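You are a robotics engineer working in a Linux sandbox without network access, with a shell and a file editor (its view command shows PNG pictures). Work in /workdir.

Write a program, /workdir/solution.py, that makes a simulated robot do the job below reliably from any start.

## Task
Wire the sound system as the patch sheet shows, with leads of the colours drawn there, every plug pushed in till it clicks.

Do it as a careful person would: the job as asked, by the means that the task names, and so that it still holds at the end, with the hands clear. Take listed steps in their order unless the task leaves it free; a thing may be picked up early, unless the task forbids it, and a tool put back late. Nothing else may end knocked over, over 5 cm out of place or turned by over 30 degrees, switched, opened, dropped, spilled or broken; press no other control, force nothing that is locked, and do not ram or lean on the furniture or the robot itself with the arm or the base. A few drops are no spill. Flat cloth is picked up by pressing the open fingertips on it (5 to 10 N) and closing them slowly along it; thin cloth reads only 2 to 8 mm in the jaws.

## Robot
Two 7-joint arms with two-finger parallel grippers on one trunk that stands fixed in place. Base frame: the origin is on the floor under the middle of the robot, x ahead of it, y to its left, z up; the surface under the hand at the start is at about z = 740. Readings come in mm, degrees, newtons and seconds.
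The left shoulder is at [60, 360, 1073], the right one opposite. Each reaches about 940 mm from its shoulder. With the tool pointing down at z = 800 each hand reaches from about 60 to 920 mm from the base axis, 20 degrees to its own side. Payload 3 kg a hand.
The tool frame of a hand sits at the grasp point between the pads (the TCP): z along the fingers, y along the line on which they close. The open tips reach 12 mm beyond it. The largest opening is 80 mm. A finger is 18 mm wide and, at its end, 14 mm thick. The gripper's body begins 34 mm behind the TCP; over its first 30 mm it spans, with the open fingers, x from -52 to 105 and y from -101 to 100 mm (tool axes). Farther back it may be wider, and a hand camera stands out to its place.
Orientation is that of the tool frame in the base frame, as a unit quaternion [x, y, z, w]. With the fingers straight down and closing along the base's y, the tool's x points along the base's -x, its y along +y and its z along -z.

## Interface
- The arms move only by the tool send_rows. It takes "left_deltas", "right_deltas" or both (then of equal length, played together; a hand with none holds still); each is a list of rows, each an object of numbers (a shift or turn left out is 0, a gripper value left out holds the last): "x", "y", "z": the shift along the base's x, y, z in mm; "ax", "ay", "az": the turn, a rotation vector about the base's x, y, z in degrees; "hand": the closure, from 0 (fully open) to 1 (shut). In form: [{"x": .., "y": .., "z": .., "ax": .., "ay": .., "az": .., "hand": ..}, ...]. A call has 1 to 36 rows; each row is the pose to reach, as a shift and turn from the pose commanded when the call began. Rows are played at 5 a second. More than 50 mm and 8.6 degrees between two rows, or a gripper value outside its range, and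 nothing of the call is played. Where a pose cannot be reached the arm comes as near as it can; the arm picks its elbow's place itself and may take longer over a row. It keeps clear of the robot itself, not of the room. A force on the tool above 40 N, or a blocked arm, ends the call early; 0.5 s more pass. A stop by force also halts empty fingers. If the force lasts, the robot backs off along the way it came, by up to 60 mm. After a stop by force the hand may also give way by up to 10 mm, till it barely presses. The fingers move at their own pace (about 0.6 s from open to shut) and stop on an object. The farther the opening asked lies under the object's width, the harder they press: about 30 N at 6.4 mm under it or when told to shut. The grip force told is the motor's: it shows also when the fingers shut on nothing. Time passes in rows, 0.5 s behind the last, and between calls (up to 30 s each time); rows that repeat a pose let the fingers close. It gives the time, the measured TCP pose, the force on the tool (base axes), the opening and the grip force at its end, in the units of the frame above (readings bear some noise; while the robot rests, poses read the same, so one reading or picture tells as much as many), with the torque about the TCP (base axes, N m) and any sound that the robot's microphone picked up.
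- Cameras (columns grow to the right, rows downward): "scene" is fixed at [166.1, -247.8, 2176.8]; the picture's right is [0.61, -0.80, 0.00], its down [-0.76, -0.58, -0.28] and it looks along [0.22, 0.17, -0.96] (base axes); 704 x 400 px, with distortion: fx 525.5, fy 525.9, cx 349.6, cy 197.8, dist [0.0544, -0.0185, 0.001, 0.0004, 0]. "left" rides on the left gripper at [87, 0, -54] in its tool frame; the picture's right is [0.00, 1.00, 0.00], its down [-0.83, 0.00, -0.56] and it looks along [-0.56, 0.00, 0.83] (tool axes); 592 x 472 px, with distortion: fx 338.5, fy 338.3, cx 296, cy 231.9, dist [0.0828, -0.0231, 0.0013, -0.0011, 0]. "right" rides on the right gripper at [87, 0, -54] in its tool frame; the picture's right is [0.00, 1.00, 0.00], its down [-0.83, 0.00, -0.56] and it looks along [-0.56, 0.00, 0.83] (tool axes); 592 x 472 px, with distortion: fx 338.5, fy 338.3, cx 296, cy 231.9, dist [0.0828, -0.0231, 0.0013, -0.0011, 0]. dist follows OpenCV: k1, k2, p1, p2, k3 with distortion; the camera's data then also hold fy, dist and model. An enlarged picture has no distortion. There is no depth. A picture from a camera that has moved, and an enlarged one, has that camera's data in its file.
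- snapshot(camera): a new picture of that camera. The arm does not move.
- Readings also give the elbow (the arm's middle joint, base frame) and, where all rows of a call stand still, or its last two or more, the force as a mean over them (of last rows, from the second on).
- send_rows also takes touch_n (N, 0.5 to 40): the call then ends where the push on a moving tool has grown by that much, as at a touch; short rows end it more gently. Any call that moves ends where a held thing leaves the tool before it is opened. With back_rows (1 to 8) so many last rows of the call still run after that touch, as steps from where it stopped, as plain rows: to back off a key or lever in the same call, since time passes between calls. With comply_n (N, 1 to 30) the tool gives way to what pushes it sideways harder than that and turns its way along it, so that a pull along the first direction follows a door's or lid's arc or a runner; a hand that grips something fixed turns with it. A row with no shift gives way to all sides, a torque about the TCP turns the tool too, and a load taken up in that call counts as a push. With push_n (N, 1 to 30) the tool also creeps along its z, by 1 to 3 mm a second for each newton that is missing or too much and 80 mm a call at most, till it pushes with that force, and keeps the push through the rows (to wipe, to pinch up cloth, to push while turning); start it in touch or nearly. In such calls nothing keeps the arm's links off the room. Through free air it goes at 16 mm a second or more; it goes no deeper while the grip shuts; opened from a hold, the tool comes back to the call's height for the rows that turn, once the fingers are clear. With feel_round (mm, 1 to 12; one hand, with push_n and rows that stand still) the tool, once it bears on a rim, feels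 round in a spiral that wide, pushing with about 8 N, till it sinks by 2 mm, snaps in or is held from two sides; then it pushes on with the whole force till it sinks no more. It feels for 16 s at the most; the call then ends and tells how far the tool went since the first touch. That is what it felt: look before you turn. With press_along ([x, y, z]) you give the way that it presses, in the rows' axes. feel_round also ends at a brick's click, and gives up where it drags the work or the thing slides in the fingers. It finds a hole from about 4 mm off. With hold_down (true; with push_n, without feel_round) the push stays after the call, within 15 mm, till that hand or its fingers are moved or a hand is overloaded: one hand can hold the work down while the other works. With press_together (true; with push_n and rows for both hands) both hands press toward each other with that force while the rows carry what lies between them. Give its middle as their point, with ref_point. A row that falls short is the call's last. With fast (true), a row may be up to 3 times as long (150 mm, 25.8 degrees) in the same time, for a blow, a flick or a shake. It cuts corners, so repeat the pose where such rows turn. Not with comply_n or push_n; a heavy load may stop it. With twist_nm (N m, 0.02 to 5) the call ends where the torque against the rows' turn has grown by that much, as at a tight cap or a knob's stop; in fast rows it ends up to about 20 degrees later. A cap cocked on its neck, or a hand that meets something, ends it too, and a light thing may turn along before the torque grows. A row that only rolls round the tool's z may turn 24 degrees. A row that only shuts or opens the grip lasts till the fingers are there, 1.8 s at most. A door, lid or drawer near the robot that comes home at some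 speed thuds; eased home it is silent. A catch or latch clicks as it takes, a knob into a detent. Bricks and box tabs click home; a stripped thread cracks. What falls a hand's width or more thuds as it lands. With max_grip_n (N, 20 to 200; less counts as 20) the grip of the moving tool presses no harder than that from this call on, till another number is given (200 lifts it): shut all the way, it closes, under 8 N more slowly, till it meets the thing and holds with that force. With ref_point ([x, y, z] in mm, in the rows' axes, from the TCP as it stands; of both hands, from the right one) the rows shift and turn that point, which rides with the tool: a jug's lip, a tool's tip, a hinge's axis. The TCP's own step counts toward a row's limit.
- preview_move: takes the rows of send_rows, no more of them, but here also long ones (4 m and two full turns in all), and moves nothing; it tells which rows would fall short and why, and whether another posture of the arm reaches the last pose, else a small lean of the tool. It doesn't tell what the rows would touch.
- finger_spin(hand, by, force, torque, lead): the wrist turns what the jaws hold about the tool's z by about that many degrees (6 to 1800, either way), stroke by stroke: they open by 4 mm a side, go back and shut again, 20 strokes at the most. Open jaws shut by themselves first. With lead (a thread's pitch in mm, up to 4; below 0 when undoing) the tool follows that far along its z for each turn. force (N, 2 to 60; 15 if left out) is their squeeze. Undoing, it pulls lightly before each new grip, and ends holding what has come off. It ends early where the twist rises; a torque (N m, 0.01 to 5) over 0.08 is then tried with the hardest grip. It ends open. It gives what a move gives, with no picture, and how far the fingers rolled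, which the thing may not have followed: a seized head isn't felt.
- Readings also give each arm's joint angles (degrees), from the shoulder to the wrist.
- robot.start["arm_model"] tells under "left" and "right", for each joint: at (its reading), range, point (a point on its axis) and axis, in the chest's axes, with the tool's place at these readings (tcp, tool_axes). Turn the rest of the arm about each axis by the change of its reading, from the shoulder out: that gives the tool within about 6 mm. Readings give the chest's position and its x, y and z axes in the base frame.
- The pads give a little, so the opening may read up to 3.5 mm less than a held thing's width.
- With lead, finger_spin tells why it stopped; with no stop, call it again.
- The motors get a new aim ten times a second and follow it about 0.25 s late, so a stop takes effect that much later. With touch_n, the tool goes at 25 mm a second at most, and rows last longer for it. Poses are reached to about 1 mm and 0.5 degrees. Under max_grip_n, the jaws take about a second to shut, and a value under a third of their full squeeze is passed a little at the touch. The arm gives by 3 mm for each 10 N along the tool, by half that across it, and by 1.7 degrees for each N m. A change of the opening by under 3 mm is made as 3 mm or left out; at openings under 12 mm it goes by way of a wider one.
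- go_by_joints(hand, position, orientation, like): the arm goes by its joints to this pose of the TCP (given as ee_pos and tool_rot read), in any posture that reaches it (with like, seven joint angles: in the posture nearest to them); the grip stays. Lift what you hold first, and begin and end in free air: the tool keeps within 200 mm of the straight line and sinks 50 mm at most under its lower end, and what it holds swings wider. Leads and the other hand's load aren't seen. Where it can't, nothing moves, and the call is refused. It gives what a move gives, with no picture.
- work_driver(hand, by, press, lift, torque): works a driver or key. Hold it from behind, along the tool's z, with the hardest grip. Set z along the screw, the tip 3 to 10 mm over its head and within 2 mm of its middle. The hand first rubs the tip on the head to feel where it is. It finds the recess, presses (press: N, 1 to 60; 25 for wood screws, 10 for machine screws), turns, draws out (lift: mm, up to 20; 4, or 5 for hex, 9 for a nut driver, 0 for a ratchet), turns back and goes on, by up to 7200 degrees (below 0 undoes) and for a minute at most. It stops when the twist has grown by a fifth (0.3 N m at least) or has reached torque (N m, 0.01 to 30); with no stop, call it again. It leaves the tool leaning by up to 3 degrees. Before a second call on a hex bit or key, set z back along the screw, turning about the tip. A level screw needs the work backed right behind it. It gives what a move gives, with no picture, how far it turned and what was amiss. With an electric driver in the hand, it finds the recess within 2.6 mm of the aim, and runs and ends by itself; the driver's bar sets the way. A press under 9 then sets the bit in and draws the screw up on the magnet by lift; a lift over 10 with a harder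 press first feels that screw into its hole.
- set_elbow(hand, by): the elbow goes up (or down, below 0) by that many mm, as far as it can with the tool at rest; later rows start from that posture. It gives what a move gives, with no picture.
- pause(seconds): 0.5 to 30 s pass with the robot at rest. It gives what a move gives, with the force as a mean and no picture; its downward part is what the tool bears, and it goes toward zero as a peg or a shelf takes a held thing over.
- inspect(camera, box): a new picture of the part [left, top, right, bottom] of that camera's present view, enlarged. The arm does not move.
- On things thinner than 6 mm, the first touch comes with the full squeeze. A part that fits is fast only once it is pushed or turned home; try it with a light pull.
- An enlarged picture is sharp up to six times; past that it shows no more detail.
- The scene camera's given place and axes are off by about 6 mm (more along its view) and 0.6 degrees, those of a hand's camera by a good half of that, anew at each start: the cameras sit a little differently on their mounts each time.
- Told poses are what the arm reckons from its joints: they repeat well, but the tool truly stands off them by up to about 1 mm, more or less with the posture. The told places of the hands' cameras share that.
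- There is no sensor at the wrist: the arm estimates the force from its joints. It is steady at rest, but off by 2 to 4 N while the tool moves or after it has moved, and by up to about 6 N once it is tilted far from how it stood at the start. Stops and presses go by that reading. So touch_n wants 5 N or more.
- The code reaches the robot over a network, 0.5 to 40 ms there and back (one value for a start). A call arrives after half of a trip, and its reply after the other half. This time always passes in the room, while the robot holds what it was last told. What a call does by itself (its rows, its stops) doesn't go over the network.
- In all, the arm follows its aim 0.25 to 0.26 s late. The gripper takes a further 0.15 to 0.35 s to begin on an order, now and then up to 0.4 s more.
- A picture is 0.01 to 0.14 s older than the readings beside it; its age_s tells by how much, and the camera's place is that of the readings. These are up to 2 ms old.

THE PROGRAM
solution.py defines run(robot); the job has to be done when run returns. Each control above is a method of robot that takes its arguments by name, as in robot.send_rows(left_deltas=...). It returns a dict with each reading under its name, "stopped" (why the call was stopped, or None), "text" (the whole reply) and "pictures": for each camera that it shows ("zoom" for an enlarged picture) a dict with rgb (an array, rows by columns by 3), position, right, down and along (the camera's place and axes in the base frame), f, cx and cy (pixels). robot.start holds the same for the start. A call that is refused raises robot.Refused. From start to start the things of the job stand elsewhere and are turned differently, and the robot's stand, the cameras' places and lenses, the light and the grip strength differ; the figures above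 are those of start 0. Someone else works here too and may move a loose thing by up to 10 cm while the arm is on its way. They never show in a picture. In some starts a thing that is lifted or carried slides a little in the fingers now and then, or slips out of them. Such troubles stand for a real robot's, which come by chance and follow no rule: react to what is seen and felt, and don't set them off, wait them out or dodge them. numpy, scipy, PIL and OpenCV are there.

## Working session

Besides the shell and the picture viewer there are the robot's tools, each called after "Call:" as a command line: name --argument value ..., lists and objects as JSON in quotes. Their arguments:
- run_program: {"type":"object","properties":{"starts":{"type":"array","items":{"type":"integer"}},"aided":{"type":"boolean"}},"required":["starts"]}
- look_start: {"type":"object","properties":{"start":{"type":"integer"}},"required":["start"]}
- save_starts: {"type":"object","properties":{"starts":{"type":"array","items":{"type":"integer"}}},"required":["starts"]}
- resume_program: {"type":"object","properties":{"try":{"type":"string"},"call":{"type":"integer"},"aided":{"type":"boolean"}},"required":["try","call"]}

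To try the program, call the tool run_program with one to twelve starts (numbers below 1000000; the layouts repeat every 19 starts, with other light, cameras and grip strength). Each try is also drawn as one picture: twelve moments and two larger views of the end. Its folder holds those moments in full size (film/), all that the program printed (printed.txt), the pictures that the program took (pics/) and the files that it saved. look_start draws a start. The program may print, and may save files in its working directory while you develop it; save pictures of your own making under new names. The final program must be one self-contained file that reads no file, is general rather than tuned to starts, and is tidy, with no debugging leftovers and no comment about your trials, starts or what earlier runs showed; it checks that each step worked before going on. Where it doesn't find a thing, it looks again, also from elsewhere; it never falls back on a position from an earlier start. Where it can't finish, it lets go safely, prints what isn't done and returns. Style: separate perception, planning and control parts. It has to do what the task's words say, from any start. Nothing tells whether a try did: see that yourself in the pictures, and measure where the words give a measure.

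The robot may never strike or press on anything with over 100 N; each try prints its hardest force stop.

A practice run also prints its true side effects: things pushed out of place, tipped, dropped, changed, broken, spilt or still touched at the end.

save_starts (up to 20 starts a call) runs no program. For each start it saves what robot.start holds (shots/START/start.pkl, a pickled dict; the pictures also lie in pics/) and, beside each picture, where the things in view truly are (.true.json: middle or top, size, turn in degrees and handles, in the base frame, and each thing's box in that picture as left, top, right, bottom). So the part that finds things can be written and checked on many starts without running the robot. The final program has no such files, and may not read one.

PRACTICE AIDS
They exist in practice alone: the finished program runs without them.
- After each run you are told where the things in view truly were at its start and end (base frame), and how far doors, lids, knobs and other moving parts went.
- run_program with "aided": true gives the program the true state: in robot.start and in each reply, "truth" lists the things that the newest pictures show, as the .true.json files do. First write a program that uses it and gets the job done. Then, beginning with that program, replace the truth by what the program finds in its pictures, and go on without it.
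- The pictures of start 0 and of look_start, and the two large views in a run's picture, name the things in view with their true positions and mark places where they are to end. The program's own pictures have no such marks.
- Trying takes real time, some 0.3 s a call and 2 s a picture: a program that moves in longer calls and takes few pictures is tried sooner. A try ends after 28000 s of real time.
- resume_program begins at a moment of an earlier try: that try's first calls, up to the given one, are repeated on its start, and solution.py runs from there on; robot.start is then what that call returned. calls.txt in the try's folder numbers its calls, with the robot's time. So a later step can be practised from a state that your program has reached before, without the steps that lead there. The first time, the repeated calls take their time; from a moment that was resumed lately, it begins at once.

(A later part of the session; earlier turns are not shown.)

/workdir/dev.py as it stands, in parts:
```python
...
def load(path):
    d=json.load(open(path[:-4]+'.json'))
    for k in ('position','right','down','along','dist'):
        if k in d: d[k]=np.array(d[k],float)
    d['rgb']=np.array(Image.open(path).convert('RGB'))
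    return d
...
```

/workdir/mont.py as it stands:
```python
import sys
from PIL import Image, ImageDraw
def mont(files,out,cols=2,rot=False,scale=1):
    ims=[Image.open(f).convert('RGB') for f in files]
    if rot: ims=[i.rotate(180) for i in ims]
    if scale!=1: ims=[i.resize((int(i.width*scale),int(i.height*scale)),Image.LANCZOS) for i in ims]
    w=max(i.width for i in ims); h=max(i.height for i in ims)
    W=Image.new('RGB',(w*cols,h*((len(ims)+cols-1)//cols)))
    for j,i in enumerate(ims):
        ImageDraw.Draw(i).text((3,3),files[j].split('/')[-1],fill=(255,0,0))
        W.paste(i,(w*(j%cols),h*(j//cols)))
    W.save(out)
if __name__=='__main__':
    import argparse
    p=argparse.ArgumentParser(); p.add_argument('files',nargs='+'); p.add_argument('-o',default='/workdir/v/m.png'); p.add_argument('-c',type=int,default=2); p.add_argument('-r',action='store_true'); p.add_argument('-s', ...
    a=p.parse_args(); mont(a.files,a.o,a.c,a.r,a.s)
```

View /workdir/v/m.png

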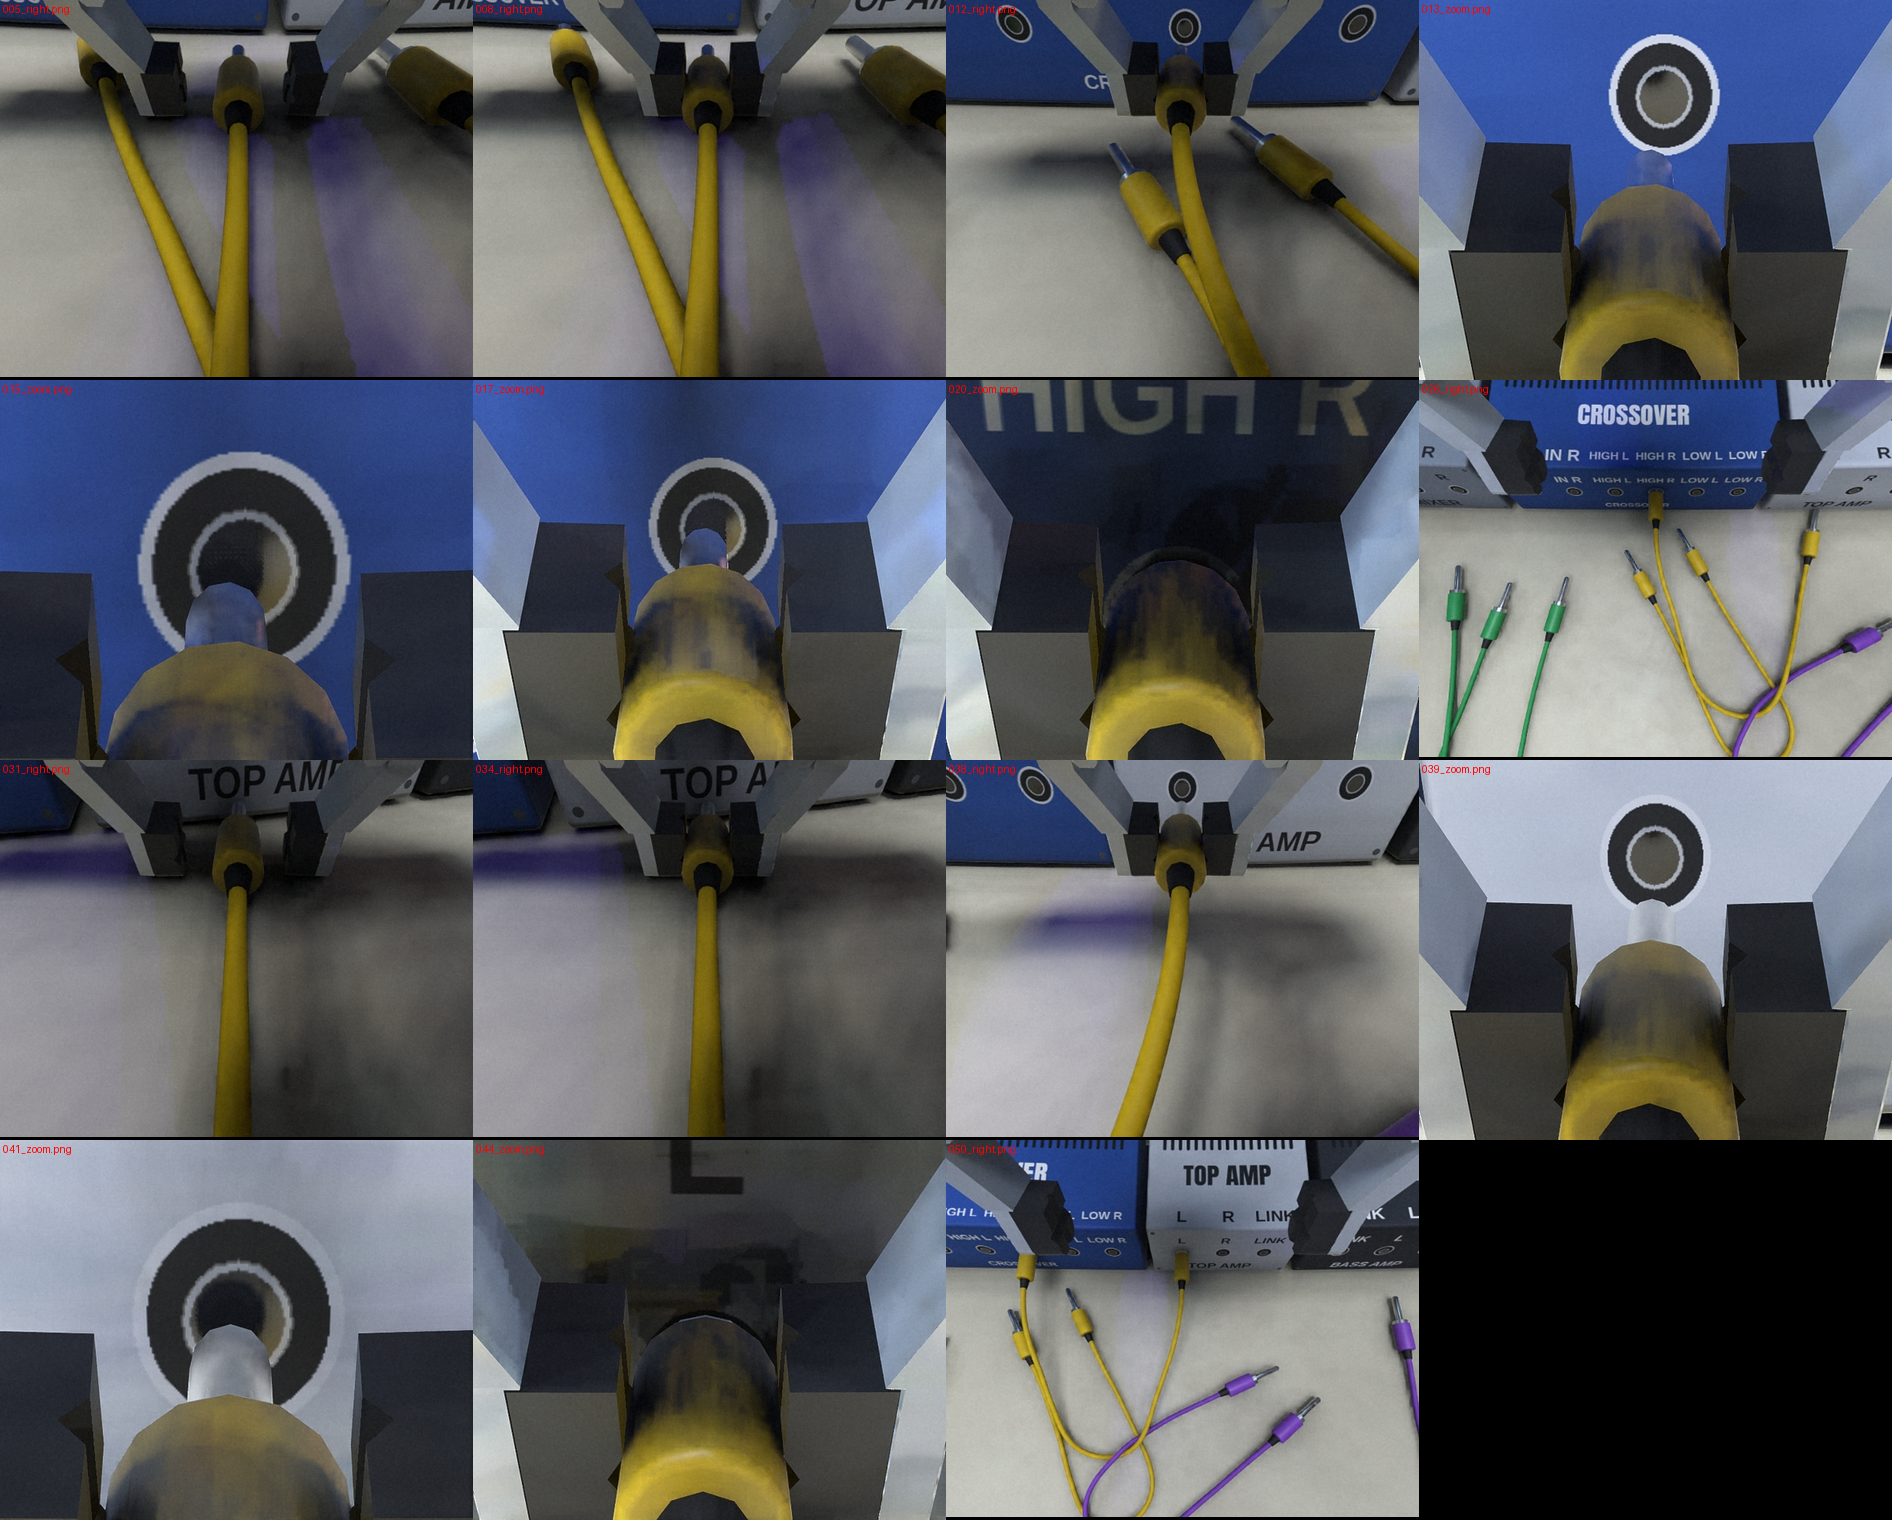

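```bash
cd /workdir; mkdir -p src; cat > src/a_base.py <<'E'
"""Wires the sound system as its patch sheet shows.

Perception reads the sheet and finds the sockets, the plugs and the cords with the hand cameras.
Planning picks the next plug and a grasp that meets nothing else. Control picks the plug up, pushes
it in till it clicks and checks each step. Lengths are in mm and angles in degrees, in the base
frame unless said otherwise.
"""
import itertools
from dataclasses import dataclass, field

import cv2
import numpy as np
from scipy import ndimage, optimize
from scipy.spatial import cKDTree
from scipy.spatial.transform import Rotation

HANDS = ("left", "right")
UP = np.array([0.0, 0.0, 1.0])
TABLE_Z = 740.0
CAMERA_IN_TOOL = np.array([87.0, 0.0, -54.0])
CAMERA_LEAN = 34.0            # between the hand camera's line of sight and the fingers
FULL_OPENING = 80.0

UNIT_HEIGHT = 87.0
SOCKET_HEIGHT = 46.0
SOCKET_PITCH = 45.0
UNIT_MARGIN = 34.0            # from a unit's outer socket to its side

BARREL_RADIUS = 8.0
BARREL_HALF = 15.0            # places on a plug are counted from the barrel's middle, toward the tip
SHOULDER_AT = 19.0
TIP_AT = 49.0
BOOT_END_AT = -25.0
PIN_RADIUS = 3.2
CORD_RADIUS = 2.5


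# ----------------------------------------------------------------------------------------------
# Geometry
# ----------------------------------------------------------------------------------------------

def unit(vector):
    vector = np.asarray(vector, float)
    return vector / max(np.linalg.norm(vector), 1e-9)


def heading(yaw):
    """The level direction at this angle from the base's x."""
    return np.array([np.cos(np.radians(yaw)), np.sin(np.radians(yaw)), 0.0])


def yaw_of(vector):
    return float(np.degrees(np.arctan2(vector[1], vector[0])))


def wrap(angle):
    return (angle + 180.0) % 360.0 - 180.0


def tool_rotation(yaw, tilt):
    """Fingers down and leaning by tilt toward the heading yaw, with the camera behind them."""
    return Rotation.from_euler("ZY", [yaw, 180.0 - tilt], degrees=True)


@dataclass
class Pose:
    position: np.ndarray
    rotation: Rotation

    def shifted(self, shift):
        return Pose(self.position + shift, self.rotation)

    def to_base(self, points):
        return self.position + self.rotation.apply(np.array(points, float))

    def to_tool(self, points):
        return self.rotation.inv().apply(np.asarray(points, float) - self.position)


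def viewing_pose(target, yaw, tilt, distance):
    """The tool pose whose camera has the target in the middle of its picture."""
    rotation = tool_rotation(yaw, tilt)
    lean = np.radians(tilt + CAMERA_LEAN)
    sight = np.sin(lean) * heading(yaw) - np.cos(lean) * UP
    return Pose(target - distance * sight - rotation.apply(CAMERA_IN_TOOL), rotation)


@dataclass
class Row:
    """The line on the table along which the units' fronts stand."""
    origin: np.ndarray
    yaw: float

    def point(self, left, before=0.0, up=0.0):
        return self.origin + left * heading(self.yaw + 90) - before * heading(self.yaw) + up * UP

    def left(self, points):
        return (np.asarray(points)[..., :2] - self.origin[:2]) @ heading(self.yaw + 90)[:2]

    def before(self, points):
        return (self.origin[:2] - np.asarray(points)[..., :2]) @ heading(self.yaw)[:2]


@dataclass
class Socket:
    position: np.ndarray
    yaw: float                # the way in
    group: int                # the unit that has it, counted from the left


# ----------------------------------------------------------------------------------------------
# Perception: cameras
# ----------------------------------------------------------------------------------------------

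class View:
    """A picture with its camera model; mount corrects the camera's told place (shift, turn)."""

    def __init__(self, picture, mount=None):
        self.picture = picture
        self.rgb = np.ascontiguousarray(picture["rgb"], dtype=np.uint8)
        u, _, vt = np.linalg.svd(np.array([picture[k] for k in ("right", "down", "along")], float))
        self.told_axes = u @ vt
        self.told_position = np.array(picture["position"], float)
        self.matrix = np.array([[picture["f"], 0, picture["cx"]],
                                [0, picture.get("fy", picture["f"]), picture["cy"]], [0, 0, 1.0]])
        self.distortion = np.array(picture.get("dist", np.zeros(5)), float)
        self.set_mount(np.zeros(6) if mount is None else mount)

    def set_mount(self, mount):
        self.position = self.told_position + mount[:3] @ self.told_axes
        self.axes = Rotation.from_rotvec(mount[3:], degrees=True).as_matrix() @ self.told_axes

    def project(self, points):
        """Pixels of the points; those far out of sight get a place outside the picture."""
        local = (np.asarray(points, float) - self.position) @ self.axes.T
        depth = np.maximum(local[..., 2], 1e-3)
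        x, y = (np.clip(local[..., k] / depth, -1.3, 1.3) for k in (0, 1))
        k1, k2, p1, p2, k3 = self.distortion
        r2 = x * x + y * y
        gain = 1 + r2 * (k1 + r2 * (k2 + r2 * k3))
        bent = (x * gain + 2 * p1 * x * y + p2 * (r2 + 2 * x * x),
                y * gain + 2 * p2 * x * y + p1 * (r2 + 2 * y * y))
        return np.stack([self.matrix[k, k] * bent[k] + self.matrix[k, 2] for k in (0, 1)], -1)

    def rays(self, pixels):
        flat = cv2.undistortPoints(np.array(pixels, float).reshape(-1, 1, 2), self.matrix, self.distortion)
        return np.c_[flat[:, 0], np.ones(len(flat))] @ self.axes

    def on_plane(self, pixels, point, normal):
        rays = self.rays(pixels)
        return self.position + rays * (((point - self.position) @ normal) / (rays @ normal))[:, None]

    def at_height(self, points, z):
        """Slides points along their lines of sight to the height z."""
        rays = np.asarray(points, float) - self.position
        return self.position + rays * ((z - self.position[2]) / rays[..., 2])[..., None]

    def flatten(self, corner, down, across, shape):
        """The picture as it lies on a plane, and which of its cells the camera sees."""
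        rows, columns = np.indices(shape)
        points = corner + rows[..., None] * down + columns[..., None] * across
        pixels = self.project(points).astype(np.float32)
        image = cv2.remap(self.rgb, pixels[..., 0], pixels[..., 1], cv2.INTER_LINEAR)
        height, width = self.rgb.shape[:2]
        seen = ((pixels >= 1) & (pixels <= [width - 2, height - 2])).all(-1)
        return image, seen & ~self.behind_fingers(points)

    def behind_fingers(self, points):
        """Whether the wide open fingers may hide the points."""
        local = (points - self.told_position) @ self.told_axes.T
        x, y = np.abs(local[..., 0] / local[..., 2]), local[..., 1] / local[..., 2]
        return (x > 0.31) & (y > 0.255 + np.maximum(0.0, 0.62 * (x - 0.62)))

    def box_around(self, points):
        pixels = self.project(points)
        height, width = self.rgb.shape[:2]
        low = np.clip(np.floor(pixels.min(0)), 0, [width - 20, height - 20])
        high = np.clip(np.ceil(pixels.max(0)), low + 20, [width, height])
        return [int(v) for v in (*low, *high)]


def hue_and_strength(rgb):
    """Hue in degrees, saturation and value from 0 to 1."""
    return cv2.split(cv2.cvtColor(np.asarray(rgb, np.float32) / 255.0, cv2.COLOR_RGB2HSV))


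def blue_mask(rgb):
    hue, saturation, value = hue_and_strength(cv2.GaussianBlur(rgb, (0, 0), 1.0))
    return (np.abs(wrap(hue - 221)) < 16) & (saturation > 0.5) & (value > 0.16)


E
cat > src/b_row.py <<'E'
# ----------------------------------------------------------------------------------------------
# Perception: the units and their sockets
# ----------------------------------------------------------------------------------------------

def find_row(views):
    """The row of units, from the foot of the blue one as seen from above and before it."""
    corner, step, shape = np.array([450.0, -500.0, TABLE_Z]), 2.0, (300, 550)
    foot = []
    for view in views:
        image, seen = view.flatten(corner, [step, 0, 0], [0, step, 0], shape)
        blue = ndimage.binary_opening(blue_mask(image) & seen, np.ones((3, 3)))
        value = hue_and_strength(image)[2]
        table = (value > 0.25) & ~blue_mask(image)
        for column in range(shape[1]):
            rows = np.flatnonzero(blue[:, column])
            if len(rows) > 15 and rows[0] > 12 and table[rows[0] - 12:rows[0] - 4, column].mean() > 0.7:
                foot.append(corner[:2] + step * np.array([rows[0], column]))
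    if len(foot) < 60:
        return None
    foot = np.array(foot)
    best = None
    for yaw in np.arange(-25.0, 25.1, 0.5):
        depth = foot @ heading(yaw)[:2]
        for level in np.unique(np.round(depth / 2)) * 2:
            near = np.abs(depth - level) < 3.5
            score = np.sum(1 - ((depth[near] - level) / 3.5) ** 2)
            if best is None or score > best[0]:
                best = score, near
    edge = foot[best[1]]
    yaw = -np.degrees(np.arctan(np.polyfit(edge[:, 1], edge[:, 0], 1)[0]))
    row = Row(np.r_[edge.mean(0), TABLE_Z], yaw)
    low, high = np.percentile(row.left(edge), [1, 99])
    return Row(row.point((low + high) / 2), yaw) if 200 < high - low < 400 else None


E
cat > src/y_arm.py <<'E'
# ----------------------------------------------------------------------------------------------
# Control: the arms
# ----------------------------------------------------------------------------------------------

class Arms:
    """Moves the hands along straight lines and keeps the newest readings."""
    MAX_ROWS = 36

    def __init__(self, robot):
        self.robot = robot
        self.reading = robot.start
        self.aim = {hand: self.pose(hand) for hand in HANDS}
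        self.mount = {hand: np.zeros(6) for hand in HANDS}

    def pose(self, hand):
        return Pose(np.array(self.reading[hand + "_ee_pos"], float),
                    Rotation.from_quat(self.reading[hand + "_tool_rot"]))

    def opening(self, hand):
        return self.reading[hand + "_gripper_width"]

    def look(self, hand, box=None):
        if box is None:
            return View(self.robot.snapshot(camera=hand)["pictures"][hand], self.mount[hand])
        return View(self.robot.inspect(camera=hand, box=box)["pictures"]["zoom"], self.mount[hand])

    def _steps(self, hand, poses, stride):
        steps, last = [], self.aim[hand]
        for pose in poses:
            shift = pose.position - last.position
            turn = (pose.rotation * last.rotation.inv()).as_rotvec()
            count = int(np.ceil(max(np.linalg.norm(shift) / stride, np.degrees(np.linalg.norm(turn)) / 8.0, 1)))
            steps += [Pose(last.position + shift * k / count, Rotation.from_rotvec(turn * k / count) * last.rotation)
                      for k in range(1, count + 1)]
            last = pose
        return steps

    def _rows(self, hand, steps, opening):
        rows = []
        for step in steps:
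            shift = step.position - self.aim[hand].position
            turn = (step.rotation * self.aim[hand].rotation.inv()).as_rotvec(degrees=True)
            rows.append({k: float(v) for k, v in zip(("x", "y", "z", "ax", "ay", "az"), (*shift, *turn))})
            if opening is not None:
                rows[-1]["hand"] = float(np.clip(1 - opening / FULL_OPENING, 0, 1))
        return rows

    def follow(self, paths, opening=None, stride=46.0, rest=0, **options):
        """Takes each named hand through its poses. Returns whether nothing stopped them."""
        steps = {hand: self._steps(hand, poses, stride) for hand, poses in paths.items()}
        count = max(map(len, steps.values())) + rest
        steps = {hand: path + path[-1:] * (count - len(path)) for hand, path in steps.items()}
        for first in range(0, count, self.MAX_ROWS):
            parts = {hand: path[first:first + self.MAX_ROWS] for hand, path in steps.items()}
            rows = {hand + "_deltas": self._rows(hand, part, opening) for hand, part in parts.items()}
            self.reading = self.robot.send_rows(**rows, **options)
            DBG.move(self, parts, options)  #D
            for hand, part in parts.items():
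                reached = self.pose(hand)
                astray = np.linalg.norm(reached.position - part[-1].position) > 8.0
                self.aim[hand] = reached if self.reading["stopped"] or astray or "push_n" in options else part[-1]
            if self.reading["stopped"]:
                return False
        return True

    def move(self, hand, *poses, **options):
        return self.follow({hand: poses or [self.aim[hand]]}, **options)


E
cat > src/dbg.py <<'E'
class DBG:
    n = 0
    @staticmethod
    def move(arms, parts, options):
        st = arms.reading
        for h, part in parts.items():
            e = np.array(st[h + '_ee_pos']) - part[-1].position
            r = (Rotation.from_quat(st[h + '_tool_rot']) * part[-1].rotation.inv()).as_rotvec(degrees=True)
            ex = [l for l in st['text'].split('\n') if not l.startswith(('left', 'right', 'chest', 't:'))]
            print(f"   t{st['t']} {h[0]} n{len(part)} {part[-1].position.round(1)} e{e.round(1)} r{r.round(1)} F{st[h+'_force']} w{st[h+'_gripper_width']} j{np.round(st[h+'_joint angles']).astype(int).tolist()}", options or '', [x[:110] for x in ex] or '')
    @staticmethod
    def save(name, obj):
        import pickle
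        DBG.n += 1
        pickle.dump(obj, open(f'd{DBG.n:03d}_{name}.pkl', 'wb'))


E
cat > build.py <<'E'
import sys,glob,re
final='final' in sys.argv
extra=[a for a in sys.argv[1:] if a.endswith('.py')]
files=sorted(glob.glob('/workdir/src/[a-z]_*.py'))
txt=''.join(open(f).read() for f in files)
if final:
    txt=''.join(l for l in txt.splitlines(True) if not l.rstrip().endswith('#D'))
else:
    txt+='\n\n'+open('/workdir/src/dbg.py').read()+''.join(open(f).read() for f in extra)
out='/workdir/lib.py' if 'lib' in sys.argv else '/workdir/solution.py'
open(out,'w').write(txt.rstrip()+'\n')
E
python3 build.py lib; python3 - <<'E'
import pickle,time
from lib import *
print(tool_rotation(0,0).as_quat(), tool_rotation(0,25).as_quat(), tool_rotation(30,10).apply([0,0,1]))
for i in range(19):
    s=pickle.load(open(f'shots/{i}/start.pkl','rb'))
    t=time.time(); r=find_row([View(s['pictures'][h]) for h in HANDS]); print(i,r and (r.origin.round(),round(r.yaw,1)),round(time.time()-t,2))
E
```

```text
[0.000000e+00 1.000000e+00 0.000000e+00 6.123234e-17] [0.         0.97629601 0.         0.21643961] [ 0.15038373  0.08682409 -0.98480775]
0 (array([647.,  21., 740.]), np.float64(-1.3)) 0.22
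1 None 0.16
2 (array([700., 166., 740.]), np.float64(-0.4)) 0.16
3 (array([599.,  62., 740.]), np.float64(0.7)) 0.17
4 (array([600., 120., 740.]), np.float64(0.1)) 0.16
5 (array([648., 178., 740.]), np.float64(-0.4)) 0.19
6 (array([595.,   3., 740.]), np.float64(0.6)) 0.18
7 (array([628., -16., 740.]), np.float64(-0.5)) 0.18
8 (array([597.,  75., 740.]), np.float64(0.4)) 0.17
9 (array([694.,  63., 740.]), np.float64(0.8)) 0.19
10 (array([601., 210., 740.]), np.float64(-0.1)) 0.17
11 (array([700.,  62., 740.]), np.float64(0.0)) 0.19
12 (array([601.,  58., 740.]), np.float64(0.2)) 0.17
13 (array([695.,  70., 740.]), np.float64(0.6)) 0.18
14 (array([597.,  60., 740.]), np.float64(-0.2)) 0.17
15 (array([646.,  14., 740.]), np.float64(0.2)) 0.21
16 (array([602.,   4., 740.]), np.float64(0.4)) 0.17
17 (array([697., 218., 740.]), np.float64(-0.0)) 0.17
18 (array([751., 209., 740.]), np.float64(-0.2)) 0.18
```

```bash
cd /workdir; cat > t_survey.py <<'E'
def run(robot):
    import time
    arms = Arms(robot)
    log = {'truth': robot.start.get('truth')}
    arms.follow({h: [viewing_pose(np.array([560., y, TABLE_Z]), 0, -22, 430)] for h, y in zip(HANDS, (290, -130))}, rest=1)
    vs = [arms.look(h) for h in HANDS]
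    log['over'] = [v.picture for v in vs]
    row = find_row(vs); print(row)
    log['row'] = (row.origin, row.yaw)
    plan = [((170, 0, 10, 260), (-330, 0, 10, 260)), ((170, -35, 20, 200), (-300, 35, 20, 200)), ((170, 30, -5, 220), (-300, -30, -5, 220)),
            ((-60, -15, 10, 240), (-440, 15, 5, 200)), ((300, -15, 5, 200), (-80, 15, 10, 240))]
    log['sock'] = []
    for pair in plan:
        arms.follow({h: [viewing_pose(row.point(l, 0, SOCKET_HEIGHT), row.yaw + a, t, d)] for h, (l, a, t, d) in zip(HANDS, pair)}, rest=1)
        log['sock'] += [(h, arms.look(h).picture) for h in HANDS]
    arms.follow({'left': [viewing_pose(row.point(330, 150), row.yaw, -25, 400)], 'right': [viewing_pose(row.point(-80, -200, 170), row.yaw, 18, 430)]}, rest=1)
    log['sheet'] = [arms.look('right').picture, arms.look('right', [116, 90, 476, 376]).picture]
    DBG.save('survey', log)
E
python3 build.py t_survey.py
```

```text
(no output)
```

Call:
run_program --starts '[1,5,18,14]' --aided true

```text
start 1: the program crashed; ended at 2 s after 3 calls; force stops 0; side effects: none; picture: runs/006_start1/film.png
truly, at the start (base frame, mm): jack lead middle [287.0, 398.0, 743.0]; jack plug middle [433.0, 378.0, 748.0], turned -109.0 degrees; jack plug middle [402.0, 332.0, 748.0], turned -104.0 degrees; jack lead middle [345.0, 232.0, 743.0]; jack plug middle [484.0, 274.0, 748.0], turned -82.0 degrees; jack plug middle [483.0, 207.0, 748.0], turned -88.0 degrees; jack lead middle [341.0, 72.0, 743.0]; jack plug middle [463.0, 146.0, 748.0], turned -73.0 degrees; jack plug middle [483.0, 81.0, 748.0], turned -73.0 degrees; jack lead middle [334.0, -42.0, 743.0]; jack plug middle [475.0, -22.0, 748.0], turned -96.0 degrees; jack plug middle [469.0, -90.0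, 748.0], turned -96.0 degrees; jack lead middle [368.0, -165.0, 743.0]; jack plug middle [508.0, -137.0, 748.0], turned -93.0 degrees; jack plug middle [505.0, -205.0, 748.0], turned -93.0 degrees; jack lead middle [392.0, -297.0, 743.0]
truly, at the end (base frame, mm): jack lead middle [287.0, 398.0, 743.0]; jack plug middle [433.0, 378.0, 748.0], turned -109.0 degrees; jack plug middle [402.0, 332.0, 748.0], turned -104.0 degrees; jack lead middle [345.0, 232.0, 743.0]; jack plug middle [484.0, 274.0, 748.0], turned -82.0 degrees; jack plug middle [483.0, 207.0, 748.0], turned -88.0 degrees; jack lead middle [341.0, 72.0, 743.0]; jack plug middle [463.0, 146.0, 748.0], turned -73.0 degrees; jack plug middle [483.0, 81.0, 748.0], turned -73.0 degrees; jack lead middle [334.0, -42.0, 743.0]; jack plug middle [475.0, -22.0, 748.0], turned -96.0 degrees; jack plug middle [469.0, -90.0, 748.0], turned -96.0 degrees; jack lead middle [368.0, -165.0, 743.0]; jack plug middle [508.0, -137.0, 748.0], turned -93.0 degrees; jack plug middle [505.0, -205.0, 748.0], turned -93.0 degrees; jack lead middle [392.0, -297.0, 743.0]
   t1.5 l n4 [ 531.   290.  1077.9] e[-0.5  0.3  0.3] r[0.  0.  0.1] F[0.9, 0.3, 0.5] w80.0 j[5, 1, 2, 114, 3, 87, 7]  
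   t1.5 r n4 [ 531.  -130.  1077.9] e[ 0.4 -0.5 -0. ] r[ 0.1  0.  -0. ] F[-0.6, 1.7, 0.1] w80.0 j[18, 8, 6, 105, 8, 87, 21]  
None
Traceback (most recent call last):
  File "solution.py", line 323, in run
    log['row'] = (row.origin, row.yaw)
                  ^^^^^^^^^^
AttributeError: 'NoneType' object has no attribute 'origin'

start 5: the program ran to its end; ended at 15 s after 21 calls; force stops 0; side effects: none; picture: runs/006_start5/film.png
truly, at the start (base frame, mm): jack lead middle [391.0, 347.0, 743.0]; jack plug middle [508.0, 427.0, 748.0], turned -69.0 degrees; jack plug middle [532.0, 364.0, 748.0], turned -69.0 degrees; jack lead middle [439.0, 210.0, 743.0]; jack plug middle [551.0, 298.0, 748.0], turned -66.0 degrees; jack plug middle [578.0, 236.0, 748.0], turned -65.0 degrees; jack lead middle [414.0, 61.0, 747.0]; jack plug middle [532.0, 137.0, 748.0], turned 131.0 degrees; jack plug middle [539.0, 82.0, 750.0], turned 89.0 degrees; jack lead middle [433.0, -5.0, 743.0]; jack plug middle [570.0, 34.0, 748.0], turned -86.0 degrees; jack plug middle [573.0, -35.0, 748.0], turned -93.0 degrees; jack lead middle [364.0, -130.0, 743.0]; jack plug middle [495.0, -86.0, 748.0], turned -85.0 degrees; jack plug middle [508.0, -156.0, 748.0], turned -89.0 degrees; jack lead middle [345.0, -244.0, 743.0]
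truly, at the end (base frame, mm): jack plug middle [508.0, 427.0, 748.0], turned -69.0 degrees; jack plug middle [532.0, 364.0, 748.0], turned -69.0 degrees; jack lead middle [439.0, 210.0, 743.0]; jack plug middle [551.0, 298.0, 748.0], turned -66.0 degrees; jack plug middle [578.0, 236.0, 748.0], turned -65.0 degrees; jack lead middle [414.0, 61.0, 747.0]; jack plug middle [532.0, 137.0, 748.0], turned 131.0 degrees; jack plug middle [539.0, 82.0, 750.0], turned 89.0 degrees; jack lead middle [433.0, -5.0, 743.0]; jack plug middle [570.0, 34.0, 748.0], turned -86.0 degrees; jack plug middle [573.0, -35.0, 748.0], turned -93.0 degrees; jack lead middle [364.0, -130.0, 743.0]; jack plug middle [495.0, -86.0, 748.0], turned -85.0 degrees; jack plug middle [508.0, -156.0, 748.0], turned -89.0 degrees; jack lead middle [345.0, -244.0, 743.0]; jack plug middle [488.0, -240.0, 748.0], turned -102.0 degrees
   t1.7 l n5 [ 531.   290.  1077.9] e[-0.1 -1.   0.2] r[0.2 0.  0.1] F[-2.5, 1.0, 0.7] w79.9 j[0, 1, 8, 114, 2, 87, 7]  
   t1.7 r n5 [ 531.  -130.  1077.9] e[-0.2 -1.  -0.2] r[ 0.1 -0.2 -0. ] F[1.3, 0.7, -0.8] w79.9 j[25, 8, -3, 105, 9, 87, 21]  
Row(origin=array([644.80765795, 167.00408154, 740.        ]), yaw=np.float64(0.4606447811897371))
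   t3.8 l n6 [557.9 336.3 935. ] e[-0.2 -0.1 -0.2] r[-0.2  0.  -0. ] F[-0.6, 1.1, 1.5] w79.9 j[-2, 1, 5, 144, -1, 26, 4]  
   t3.8 r n6 [ 561.9 -163.7  935. ] e[-0.5 -0.2 -0.1] r[-0.   0.  -0.1] F[0.2, -1.1, 0.2] w79.9 j[26, 6, -4, 136, -7, 29, 27]  
   t5.6 l n6 [592.7 371.9 882.6] e[ 0.1 -0.6  0.2] r[-0.  -0.  -0.1] F[-1.8, 1.5, 0.5] w79.9 j[-16, 13, 16, 139, 34, 14, -68]  
   t5.6 r n6 [ 597.1 -168.7  882.6] e[ 0.2 -0.5  0.1] r[ 0.   0.1 -0.1] F[1.0, 0.4, -0.9] w79.9 j[7, 17, 13, 136, 12, 9, -28]  
   t8.2 l n10 [622.2 324.5 917. ] e[ 0.2  0.  -0. ] r[-0.   0.2 -0.1] F[-1.2, 1.5, 1.0] w79.9 j[8, 16, -5, 120, 6, 48, 29]  
   t8.2 r n10 [ 625.7 -120.8  917. ] e[-0.1 -0.7 -0.6] r[-0.2  0.  -0. ] F[0.1, 0.0, -1.2] w79.9 j[28, 24, -6, 110, 8, 50, 46]  
   t10.4 l n7 [575.9 125.  920.6] e[-0.  -0.3  0.3] r[ 0.   0.2 -0.1] F[-1.2, 0.8, 1.6] w79.9 j[19, 12, 5, 130, -6, 28, 15]  
   t10.4 r n7 [ 615.1 -282.2  895.2] e[-0.5 -0.1 -0.5] r[-0.1  0.  -0.2] F[0.0, 0.3, 0.2] w79.9 j[13, 15, -5, 129, 4, 31, -10]  
   t12.9 l n9 [609.  475.7 895.2] e[-0.4  0.2 -0.2] r[ 0.1  0.  -0.2] F[-2.2, -0.2, 1.7] w79.9 j[-8, 16, -4, 128, 6, 32, -32]  
   t12.9 r n9 [576.4  67.9 920.6] e[ 0.  -0.6 -0.3] r[ 0.3  0.2 -0.3] F[1.2, -0.3, 0.5] w79.9 j[42, 27, -2, 107, -5, 37, 29]  
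   t15.0 l n7 [ 485.6  495.7 1049.4] e[ 0.2 -0.   0.2] r[ 0.1 -0.  -0. ] F[-1.8, 0.4, -0.5] w79.9 j[-6, -1, -8, 121, -6, 85, -12]  
   t15.0 r n7 [ 606.    86.7 1150.3] e[-0.3 -0.1  0.1] r[-0.1 -0.1 -0.1] F[2.7, -0.1, -1.2] w79.9 j[46, 19, -5, 86, -12, 62, 46]

start 18: the program ran to its end; ended at 14 s after 21 calls; force stops 0; side effects: none; picture: runs/006_start18/film.png
truly, at the start (base frame, mm): jack lead middle [467.0, 440.0, 743.0]; jack plug middle [603.0, 483.0, 748.0], turned -86.0 degrees; jack plug middle [607.0, 415.0, 748.0], turned -86.0 degrees; jack lead middle [527.0, 251.0, 744.0]; jack plug middle [638.0, 338.0, 748.0], turned -65.0 degrees; jack plug middle [669.0, 279.0, 748.0], turned -65.0 degrees; jack lead middle [523.0, 215.0, 746.0]; jack plug middle [670.0, 216.0, 748.0], turned -97.0 degrees; jack plug middle [644.0, 147.0, 748.0], turned -105.0 degrees; jack lead middle [531.0, 36.0, 743.0]; jack plug middle [650.0, 110.0, 748.0], turned -68.0 degrees; jack plug middle [676.0, 47.0, 748.0], turned -68.0 degrees; jack lead middle [425.0, -62.0, 745.0]; jack plug middle [556.0, -6.0, 748.0], turned -79.0 degrees; jack plug middle [567.0, -73.0, 748.0], turned -83.0 degrees; jack lead middle [508.0, -123.0, 743.0]
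truly, at the end (base frame, mm): jack plug middle [603.0, 483.0, 748.0], turned -86.0 degrees; jack plug middle [607.0, 415.0, 748.0], turned -86.0 degrees; jack lead middle [527.0, 251.0, 744.0]; jack plug middle [669.0, 279.0, 748.0], turned -65.0 degrees; jack lead middle [523.0, 215.0, 746.0]; jack plug middle [670.0, 216.0, 748.0], turned -97.0 degrees; jack plug middle [644.0, 147.0, 748.0], turned -105.0 degrees; jack lead middle [531.0, 36.0, 743.0]; jack plug middle [650.0, 110.0, 748.0], turned -68.0 degrees; jack plug middle [676.0, 47.0, 748.0], turned -68.0 degrees; jack lead middle [425.0, -62.0, 745.0]; jack plug middle [556.0, -6.0, 748.0], turned -79.0 degrees; jack plug middle [567.0, -73.0, 748.0], turned -83.0 degrees; jack lead middle [508.0, -123.0, 743.0]; jack plug middle [645.0, -161.0, 748.0], turned -119.0 degrees; jack plug middle [613.0, -221.0, 748.0], turned -120.0 degrees
   t1.4 l n4 [ 531.   290.  1077.9] e[ 0.1  0.2 -0. ] r[ 0.2 -0.1  0.1] F[1.6, 1.4, 0.9] w80.1 j[3, 1, 4, 114, 2, 87, 7]  
   t1.4 r n4 [ 531.  -130.  1077.9] e[-0.4  0.1  0.2] r[ 0.1  0.  -0.1] F[0.8, 1.0, 1.0] w80.1 j[25, 8, -2, 105, 9, 88, 21]  
Row(origin=array([748.02454973, 250.00133991, 740.        ]), yaw=np.float64(-0.07870323534239572))
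   t3.6 l n7 [662.7 420.1 935. ] e[-0.3  0.4  0.3] r[ 0.  -0.1 -0.1] F[-1.1, 2.4, 0.3] w80.1 j[-4, 16, -1, 122, 3, 32, -8]  
   t3.6 r n7 [662.  -79.9 935. ] e[-0.3 -0.   0.4] r[ 0.   0.1 -0.3] F[-1.0, -1.4, 1.3] w80.1 j[29, 25, -4, 108, -4, 38, 29]  
   t5.5 l n6 [697.9 455.4 882.6] e[-0.9 -0.2 -0.4] r[-0.1 -0.3 -0.2] F[1.1, 2.5, -0.6] w80.1 j[-25, 27, 16, 117, 18, 24, -63]  
   t5.5 r n6 [697.1 -85.3 882.6] e[-0.1 -0.1 -0.3] r[-0.  -0.1  0.1] F[0.3, -1.2, 1.0] w80.1 j[14, 33, 10, 109, -2, 19, -12]  
   t8.1 l n10 [726.9 407.7 917. ] e[ 0.  -0.2 -0. ] r[0.2 0.3 0. ] F[-0.4, 2.2, -1.6] w80.1 j[2, 33, -8, 94, 7, 58, 21]  
   t8.1 r n10 [726.2 -37.6 917. ] e[-0.5 -0.2 -0.3] r[ 0.1  0.2 -0.2] F[-0.6, -1.2, -0.3] w80.1 j[28, 46, -4, 72, 8, 65, 52]  
   t10.2 l n7 [678.7 208.6 920.6] e[-0.1 -0.2  0.3] r[0.1 0.2 0.2] F[0.5, 0.3, -1.1] w80.1 j[11, 22, 3, 116, -1, 33, 0]  
   t10.2 r n7 [ 714.1 -198.9  895.2] e[-0.2 -0.1  0.5] r[ 0.3  0.1 -0.1] F[-0.2, 0.2, 0.8] w80.1 j[14, 31, 0, 103, 0, 41, -1]  
   t12.7 l n9 [715.1 559.  895.2] e[-0.4  0.4  0.1] r[ 0.2 -0.2 -0.1] F[-0.6, 0.8, 0.1] w80.1 j[-16, 33, -2, 99, 5, 43, -36]  
   t12.7 r n9 [678.7 151.5 920.6] e[-0.2 -0.3 -0.3] r[-0.2  0.  -0.1] F[-1.2, -0.9, -0.1] w80.1 j[40, 52, 1, 63, -6, 56, 29]  
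   t14.3 l n7 [ 591.9  580.2 1049.4] e[ 0.3 -0.3 -0.6] r[-0. -0. -0.] F[-0.4, 1.7, 0.6] w80.1 j[-12, 21, -9, 91, -6, 91, -20]  
   t14.3 r n7 [ 708.5  170.1 1150.3] e[-10.1  -6.8 -72.8] r[0.  2.8 5.1] F[-0.9, -1.6, 1.2] w80.1 j[43, 60, -4, 28, -5, 80, 36]

start 14: the program ran to its end; ended at 15 s after 21 calls; force stops 0; side effects: none; picture: runs/006_start14/film.png
truly, at the start (base frame, mm): jack lead middle [375.0, 333.0, 743.0]; jack plug middle [516.0, 350.0, 748.0], turned -97.0 degrees; jack plug middle [508.0, 282.0, 748.0], turned -97.0 degrees; jack lead middle [351.0, 191.0, 743.0]; jack plug middle [489.0, 230.0, 748.0], turned -87.0 degrees; jack plug middle [489.0, 169.0, 748.0], turned -86.0 degrees; jack lead middle [337.0, 61.0, 746.0]; jack plug middle [477.0, 53.0, 748.0], turned 91.0 degrees; jack plug middle [449.0, -1.0, 750.0], turned 52.0 degrees; jack lead middle [362.0, -50.0, 743.0]; jack plug middle [505.0, -59.0, 748.0], turned -107.0 degrees; jack plug middle [485.0, -124.0, 748.0], turned -107.0 degrees; jack lead middle [354.0, -258.0, 745.0]; jack plug middle [486.0, -198.0, 748.0], turned -75.0 degrees; jack plug middle [493.0, -264.0, 748.0], turned -80.0 degrees; jack lead middle [374.0, -337.0, 745.0]
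truly, at the end (base frame, mm): jack lead middle [375.0, 333.0, 743.0]; jack plug middle [516.0, 350.0, 748.0], turned -97.0 degrees; jack plug middle [508.0, 282.0, 748.0], turned -97.0 degrees; jack lead middle [351.0, 191.0, 743.0]; jack plug middle [489.0, 230.0, 748.0], turned -87.0 degrees; jack plug middle [489.0, 169.0, 748.0], turned -86.0 degrees; jack lead middle [337.0, 61.0, 746.0]; jack plug middle [477.0, 53.0, 748.0], turned 91.0 degrees; jack plug middle [449.0, -1.0, 750.0], turned 52.0 degrees; jack lead middle [362.0, -50.0, 743.0]; jack plug middle [505.0, -59.0, 748.0], turned -107.0 degrees; jack lead middle [354.0, -258.0, 745.0]; jack lead middle [374.0, -337.0, 745.0]; rack mixer middle [648.0, 308.0, 784.0], turned -89.0 degrees; active crossover middle [665.0, 65.0, 784.0], turned -90.0 degrees; top amplifier middle [665.0, -170.0, 784.0], turned -90.0 degrees
   t1.5 l n4 [ 531.   290.  1077.9] e[ 0.2 -0.3 -0.2] r[-0.   0.1 -0.2] F[1.0, 2.5, 1.2] w79.9 j[8, 1, -1, 113, 3, 88, 6]  
   t1.5 r n4 [ 531.  -130.  1077.9] e[ 0.2 -0.3 -0. ] r[ 0.1 -0.1 -0. ] F[0.6, -0.7, 4.6] w79.9 j[16, 8, 8, 105, 8, 87, 22]  
Row(origin=array([610.10528532,  88.99584306, 740.        ]), yaw=np.float64(0.2662005111813472))
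   t3.4 l n6 [523.8 258.6 935. ] e[ 0.  -0.5  0.3] r[0.2 0.  0.2] F[1.3, 1.3, 1.2] w79.9 j[10, -3, 3, 148, -5, 25, 18]  
   t3.4 r n6 [ 526.1 -241.4  935. ] e[-0.1  0.5  0. ] r[-0.1 -0.1  0.1] F[-0.2, -1.4, 0.9] w79.9 j[11, -2, 4, 147, -6, 25, 19]  
   t5.1 l n6 [558.7 294.1 882.6] e[ 0.1 -0.6  0. ] r[-0.1 -0.2  0.1] F[1.4, 0.6, -1.8] w79.9 j[-1, 9, 12, 145, 41, 10, -64]  
   t5.1 r n6 [ 561.2 -246.6  882.6] e[-0.2 -0.   0.4] r[ 0.  -0.3 -0.2] F[-0.3, -2.1, -0.1] w79.9 j[-1, 10, 16, 145, 32, 7, -51]  
   t7.7 l n10 [588.  246.5 917. ] e[ 0.1 -0.4  0.4] r[ 0.1 -0.2 -0.1] F[0.4, 1.8, -0.6] w79.9 j[20, 13, -8, 126, 7, 45, 36]  
   t7.7 r n10 [ 590.1 -198.8  917. ] e[-0.4  0.1  0.4] r[0.  0.1 0.1] F[-0.1, -1.2, 0.2] w79.9 j[22, 15, -6, 123, 7, 46, 41]  
   t10.4 l n7 [541.1  47.2 920.6] e[0.6 0.3 0.5] r[ 0.  -0.1  0.1] F[2.0, 1.3, 0.0] w79.9 j[31, 13, 2, 129, -8, 29, 25]  
   t10.4 r n7 [ 578.9 -360.1  895.2] e[-0.1 -0.4  0.5] r[ 0.   0.  -0.2] F[0.2, -0.6, 1.9] w79.9 j[7, 10, -7, 137, 5, 28, -19]  
   t13.5 l n9 [575.4 397.8 895.2] e[-0.2 -0.9 -0.5] r[-0.1  0.  -0.2] F[2.2, 1.5, 0.8] w79.9 j[4, 10, -8, 137, 7, 29, -24]  
   t13.5 r n9 [541.3  -9.9 920.6] e[-0.5 -0.2 -0.4] r[ 0.1  0.3 -0.1] F[-0.3, -0.9, -1.4] w79.9 j[32, 16, 4, 124, -9, 31, 28]  
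   t15.4 l n7 [ 452.   418.3 1049.4] e[-0.2 -0.6 -0.6] r[-0.1 -0.  -0.1] F[2.3, 1.5, 0.1] w79.9 j[3, -10, -10, 130, -4, 84, -5]  
   t15.4 r n7 [ 571.1    8.8 1150.3] e[-0.4 -0.7  0.3] r[ 0.2  0.1 -0. ] F[1.2, -3.0, 0.5] w79.9 j[35, 4, 3, 106, -13, 56, 44]
```

```bash
cd /workdir; ls -la --time-style=full-iso runs runs/006*
```

```text
runs:
total 40
drwxr-xr-x 10 agent agent 4096 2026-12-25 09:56:19.019637106 +0000 .
drwxr-xr-x  8 agent agent 4096 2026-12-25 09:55:40.691179617 +0000 ..
drwxr-xr-x  3 agent agent 4096 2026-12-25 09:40:09.535680644 +0000 002_start1
drwxr-xr-x  4 agent agent 4096 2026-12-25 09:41:55.327675893 +0000 003_start0
drwxr-xr-x  4 agent agent 4096 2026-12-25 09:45:17.995666792 +0000 004_start0
drwxr-xr-x  4 agent agent 4096 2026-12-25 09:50:22.099653135 +0000 005_start0
drwxr-xr-x  4 agent agent 4096 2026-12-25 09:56:31.519636544 +0000 006_start1
drwxr-xr-x  4 agent agent 4096 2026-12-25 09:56:56.711635413 +0000 006_start14
drwxr-xr-x  4 agent agent 4096 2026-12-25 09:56:53.499635557 +0000 006_start18
drwxr-xr-x  4 agent agent 4096 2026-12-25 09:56:57.867635361 +0000 006_start5

runs/006_start1:
total 908
drwxr-xr-x  4 agent agent   4096 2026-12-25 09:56:31.519636544 +0000 .
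drwxr-xr-x 10 agent agent   4096 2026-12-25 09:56:19.019637106 +0000 ..
-rw-r--r--  1 agent agent     52 1970-01-01 00:00:00.000000000 +0000 calls.txt
drwxr-xr-x  2 agent agent   4096 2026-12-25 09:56:31.507636545 +0000 film
-rw-r--r--  1 agent agent 887564 1970-01-01 00:00:00.000000000 +0000 film.png
drwxr-xr-x  2 agent agent   4096 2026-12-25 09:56:23.846776151 +0000 pics
-rw-r--r--  1 agent agent    670 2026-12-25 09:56:24.023636881 +0000 printed.txt
-rw-r--r--  1 agent agent  14540 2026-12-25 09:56:18.732778559 +0000 solution.py

runs/006_start14:
total 12620
drwxr-xr-x  4 agent agent     4096 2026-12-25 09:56:56.711635413 +0000 .
drwxr-xr-x 10 agent agent     4096 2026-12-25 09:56:19.019637106 +0000 ..
-rw-r--r--  1 agent agent      384 1970-01-01 00:00:00.000000000 +0000 calls.txt
-rw-r--r--  1 agent agent 11752154 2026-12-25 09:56:48.463635783 +0000 d001_survey.pkl
drwxr-xr-x  2 agent agent     4096 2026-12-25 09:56:56.703635413 +0000 film
-rw-r--r--  1 agent agent  1124258 1970-01-01 00:00:00.000000000 +0000 film.png
drwxr-xr-x  2 agent agent     4096 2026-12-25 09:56:48.449455773 +0000 pics
-rw-r--r--  1 agent agent     1871 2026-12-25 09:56:45.932326770 +0000 printed.txt
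-rw-r--r--  1 agent agent    14540 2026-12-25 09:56:16.646955307 +0000 solution.py

runs/006_start18:
total 12588
drwxr-xr-x  4 agent agent     4096 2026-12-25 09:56:53.499635557 +0000 .
drwxr-xr-x 10 agent agent     4096 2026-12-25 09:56:19.019637106 +0000 ..
-rw-r--r--  1 agent agent      384 1970-01-01 00:00:00.000000000 +0000 calls.txt
-rw-r--r--  1 agent agent 11752154 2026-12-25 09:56:45.939635897 +0000 d001_survey.pkl
drwxr-xr-x  2 agent agent     4096 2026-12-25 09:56:53.491635558 +0000 film
-rw-r--r--  1 agent agent  1091880 1970-01-01 00:00:00.000000000 +0000 film.png
drwxr-xr-x  2 agent agent     4096 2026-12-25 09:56:45.913540133 +0000 pics
-rw-r--r--  1 agent agent     1867 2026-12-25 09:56:44.011635983 +0000 printed.txt
-rw-r--r--  1 agent agent    14540 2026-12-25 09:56:16.159412273 +0000 solution.py

runs/006_start5:
total 12556
drwxr-xr-x  4 agent agent     4096 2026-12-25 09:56:57.867635361 +0000 .
drwxr-xr-x 10 agent agent     4096 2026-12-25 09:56:19.019637106 +0000 ..
-rw-r--r--  1 agent agent      384 1970-01-01 00:00:00.000000000 +0000 calls.txt
-rw-r--r--  1 agent agent 11752154 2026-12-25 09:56:49.703635728 +0000 d001_survey.pkl
drwxr-xr-x  2 agent agent     4096 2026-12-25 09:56:57.855635362 +0000 film
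-rw-r--r--  1 agent agent  1057237 1970-01-01 00:00:00.000000000 +0000 film.png
drwxr-xr-x  2 agent agent     4096 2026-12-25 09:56:49.682785302 +0000 pics
-rw-r--r--  1 agent agent     1880 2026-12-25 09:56:47.726028243 +0000 printed.txt
-rw-r--r--  1 agent agent    14540 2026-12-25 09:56:19.025399429 +0000 solution.py
```

```bash
cd /workdir/runs; ls 006_start1/pics 006_start14/pics | grep png | tr '\n' ' '; python3 /workdir/mont.py -r -c 4 -s 0.8 $(for s in 1 14 5 18; do ls 006_start$s/pics/*.png | grep -v 000_ | head -2; done) $(ls 006_start14/pics/*.png | grep -v 000_ | tail -n +3)
```

```text
000_left.png 000_right.png 000_scene.png 002_left.png 003_right.png 000_left.png 000_right.png 000_scene.png 002_left.png 003_right.png 005_left.png 006_right.png 009_left.png 010_right.png 012_left.png 013_right.png 016_left.png 017_right.png 019_left.png 020_right.png 023_right.png 024_zoom.png 
```

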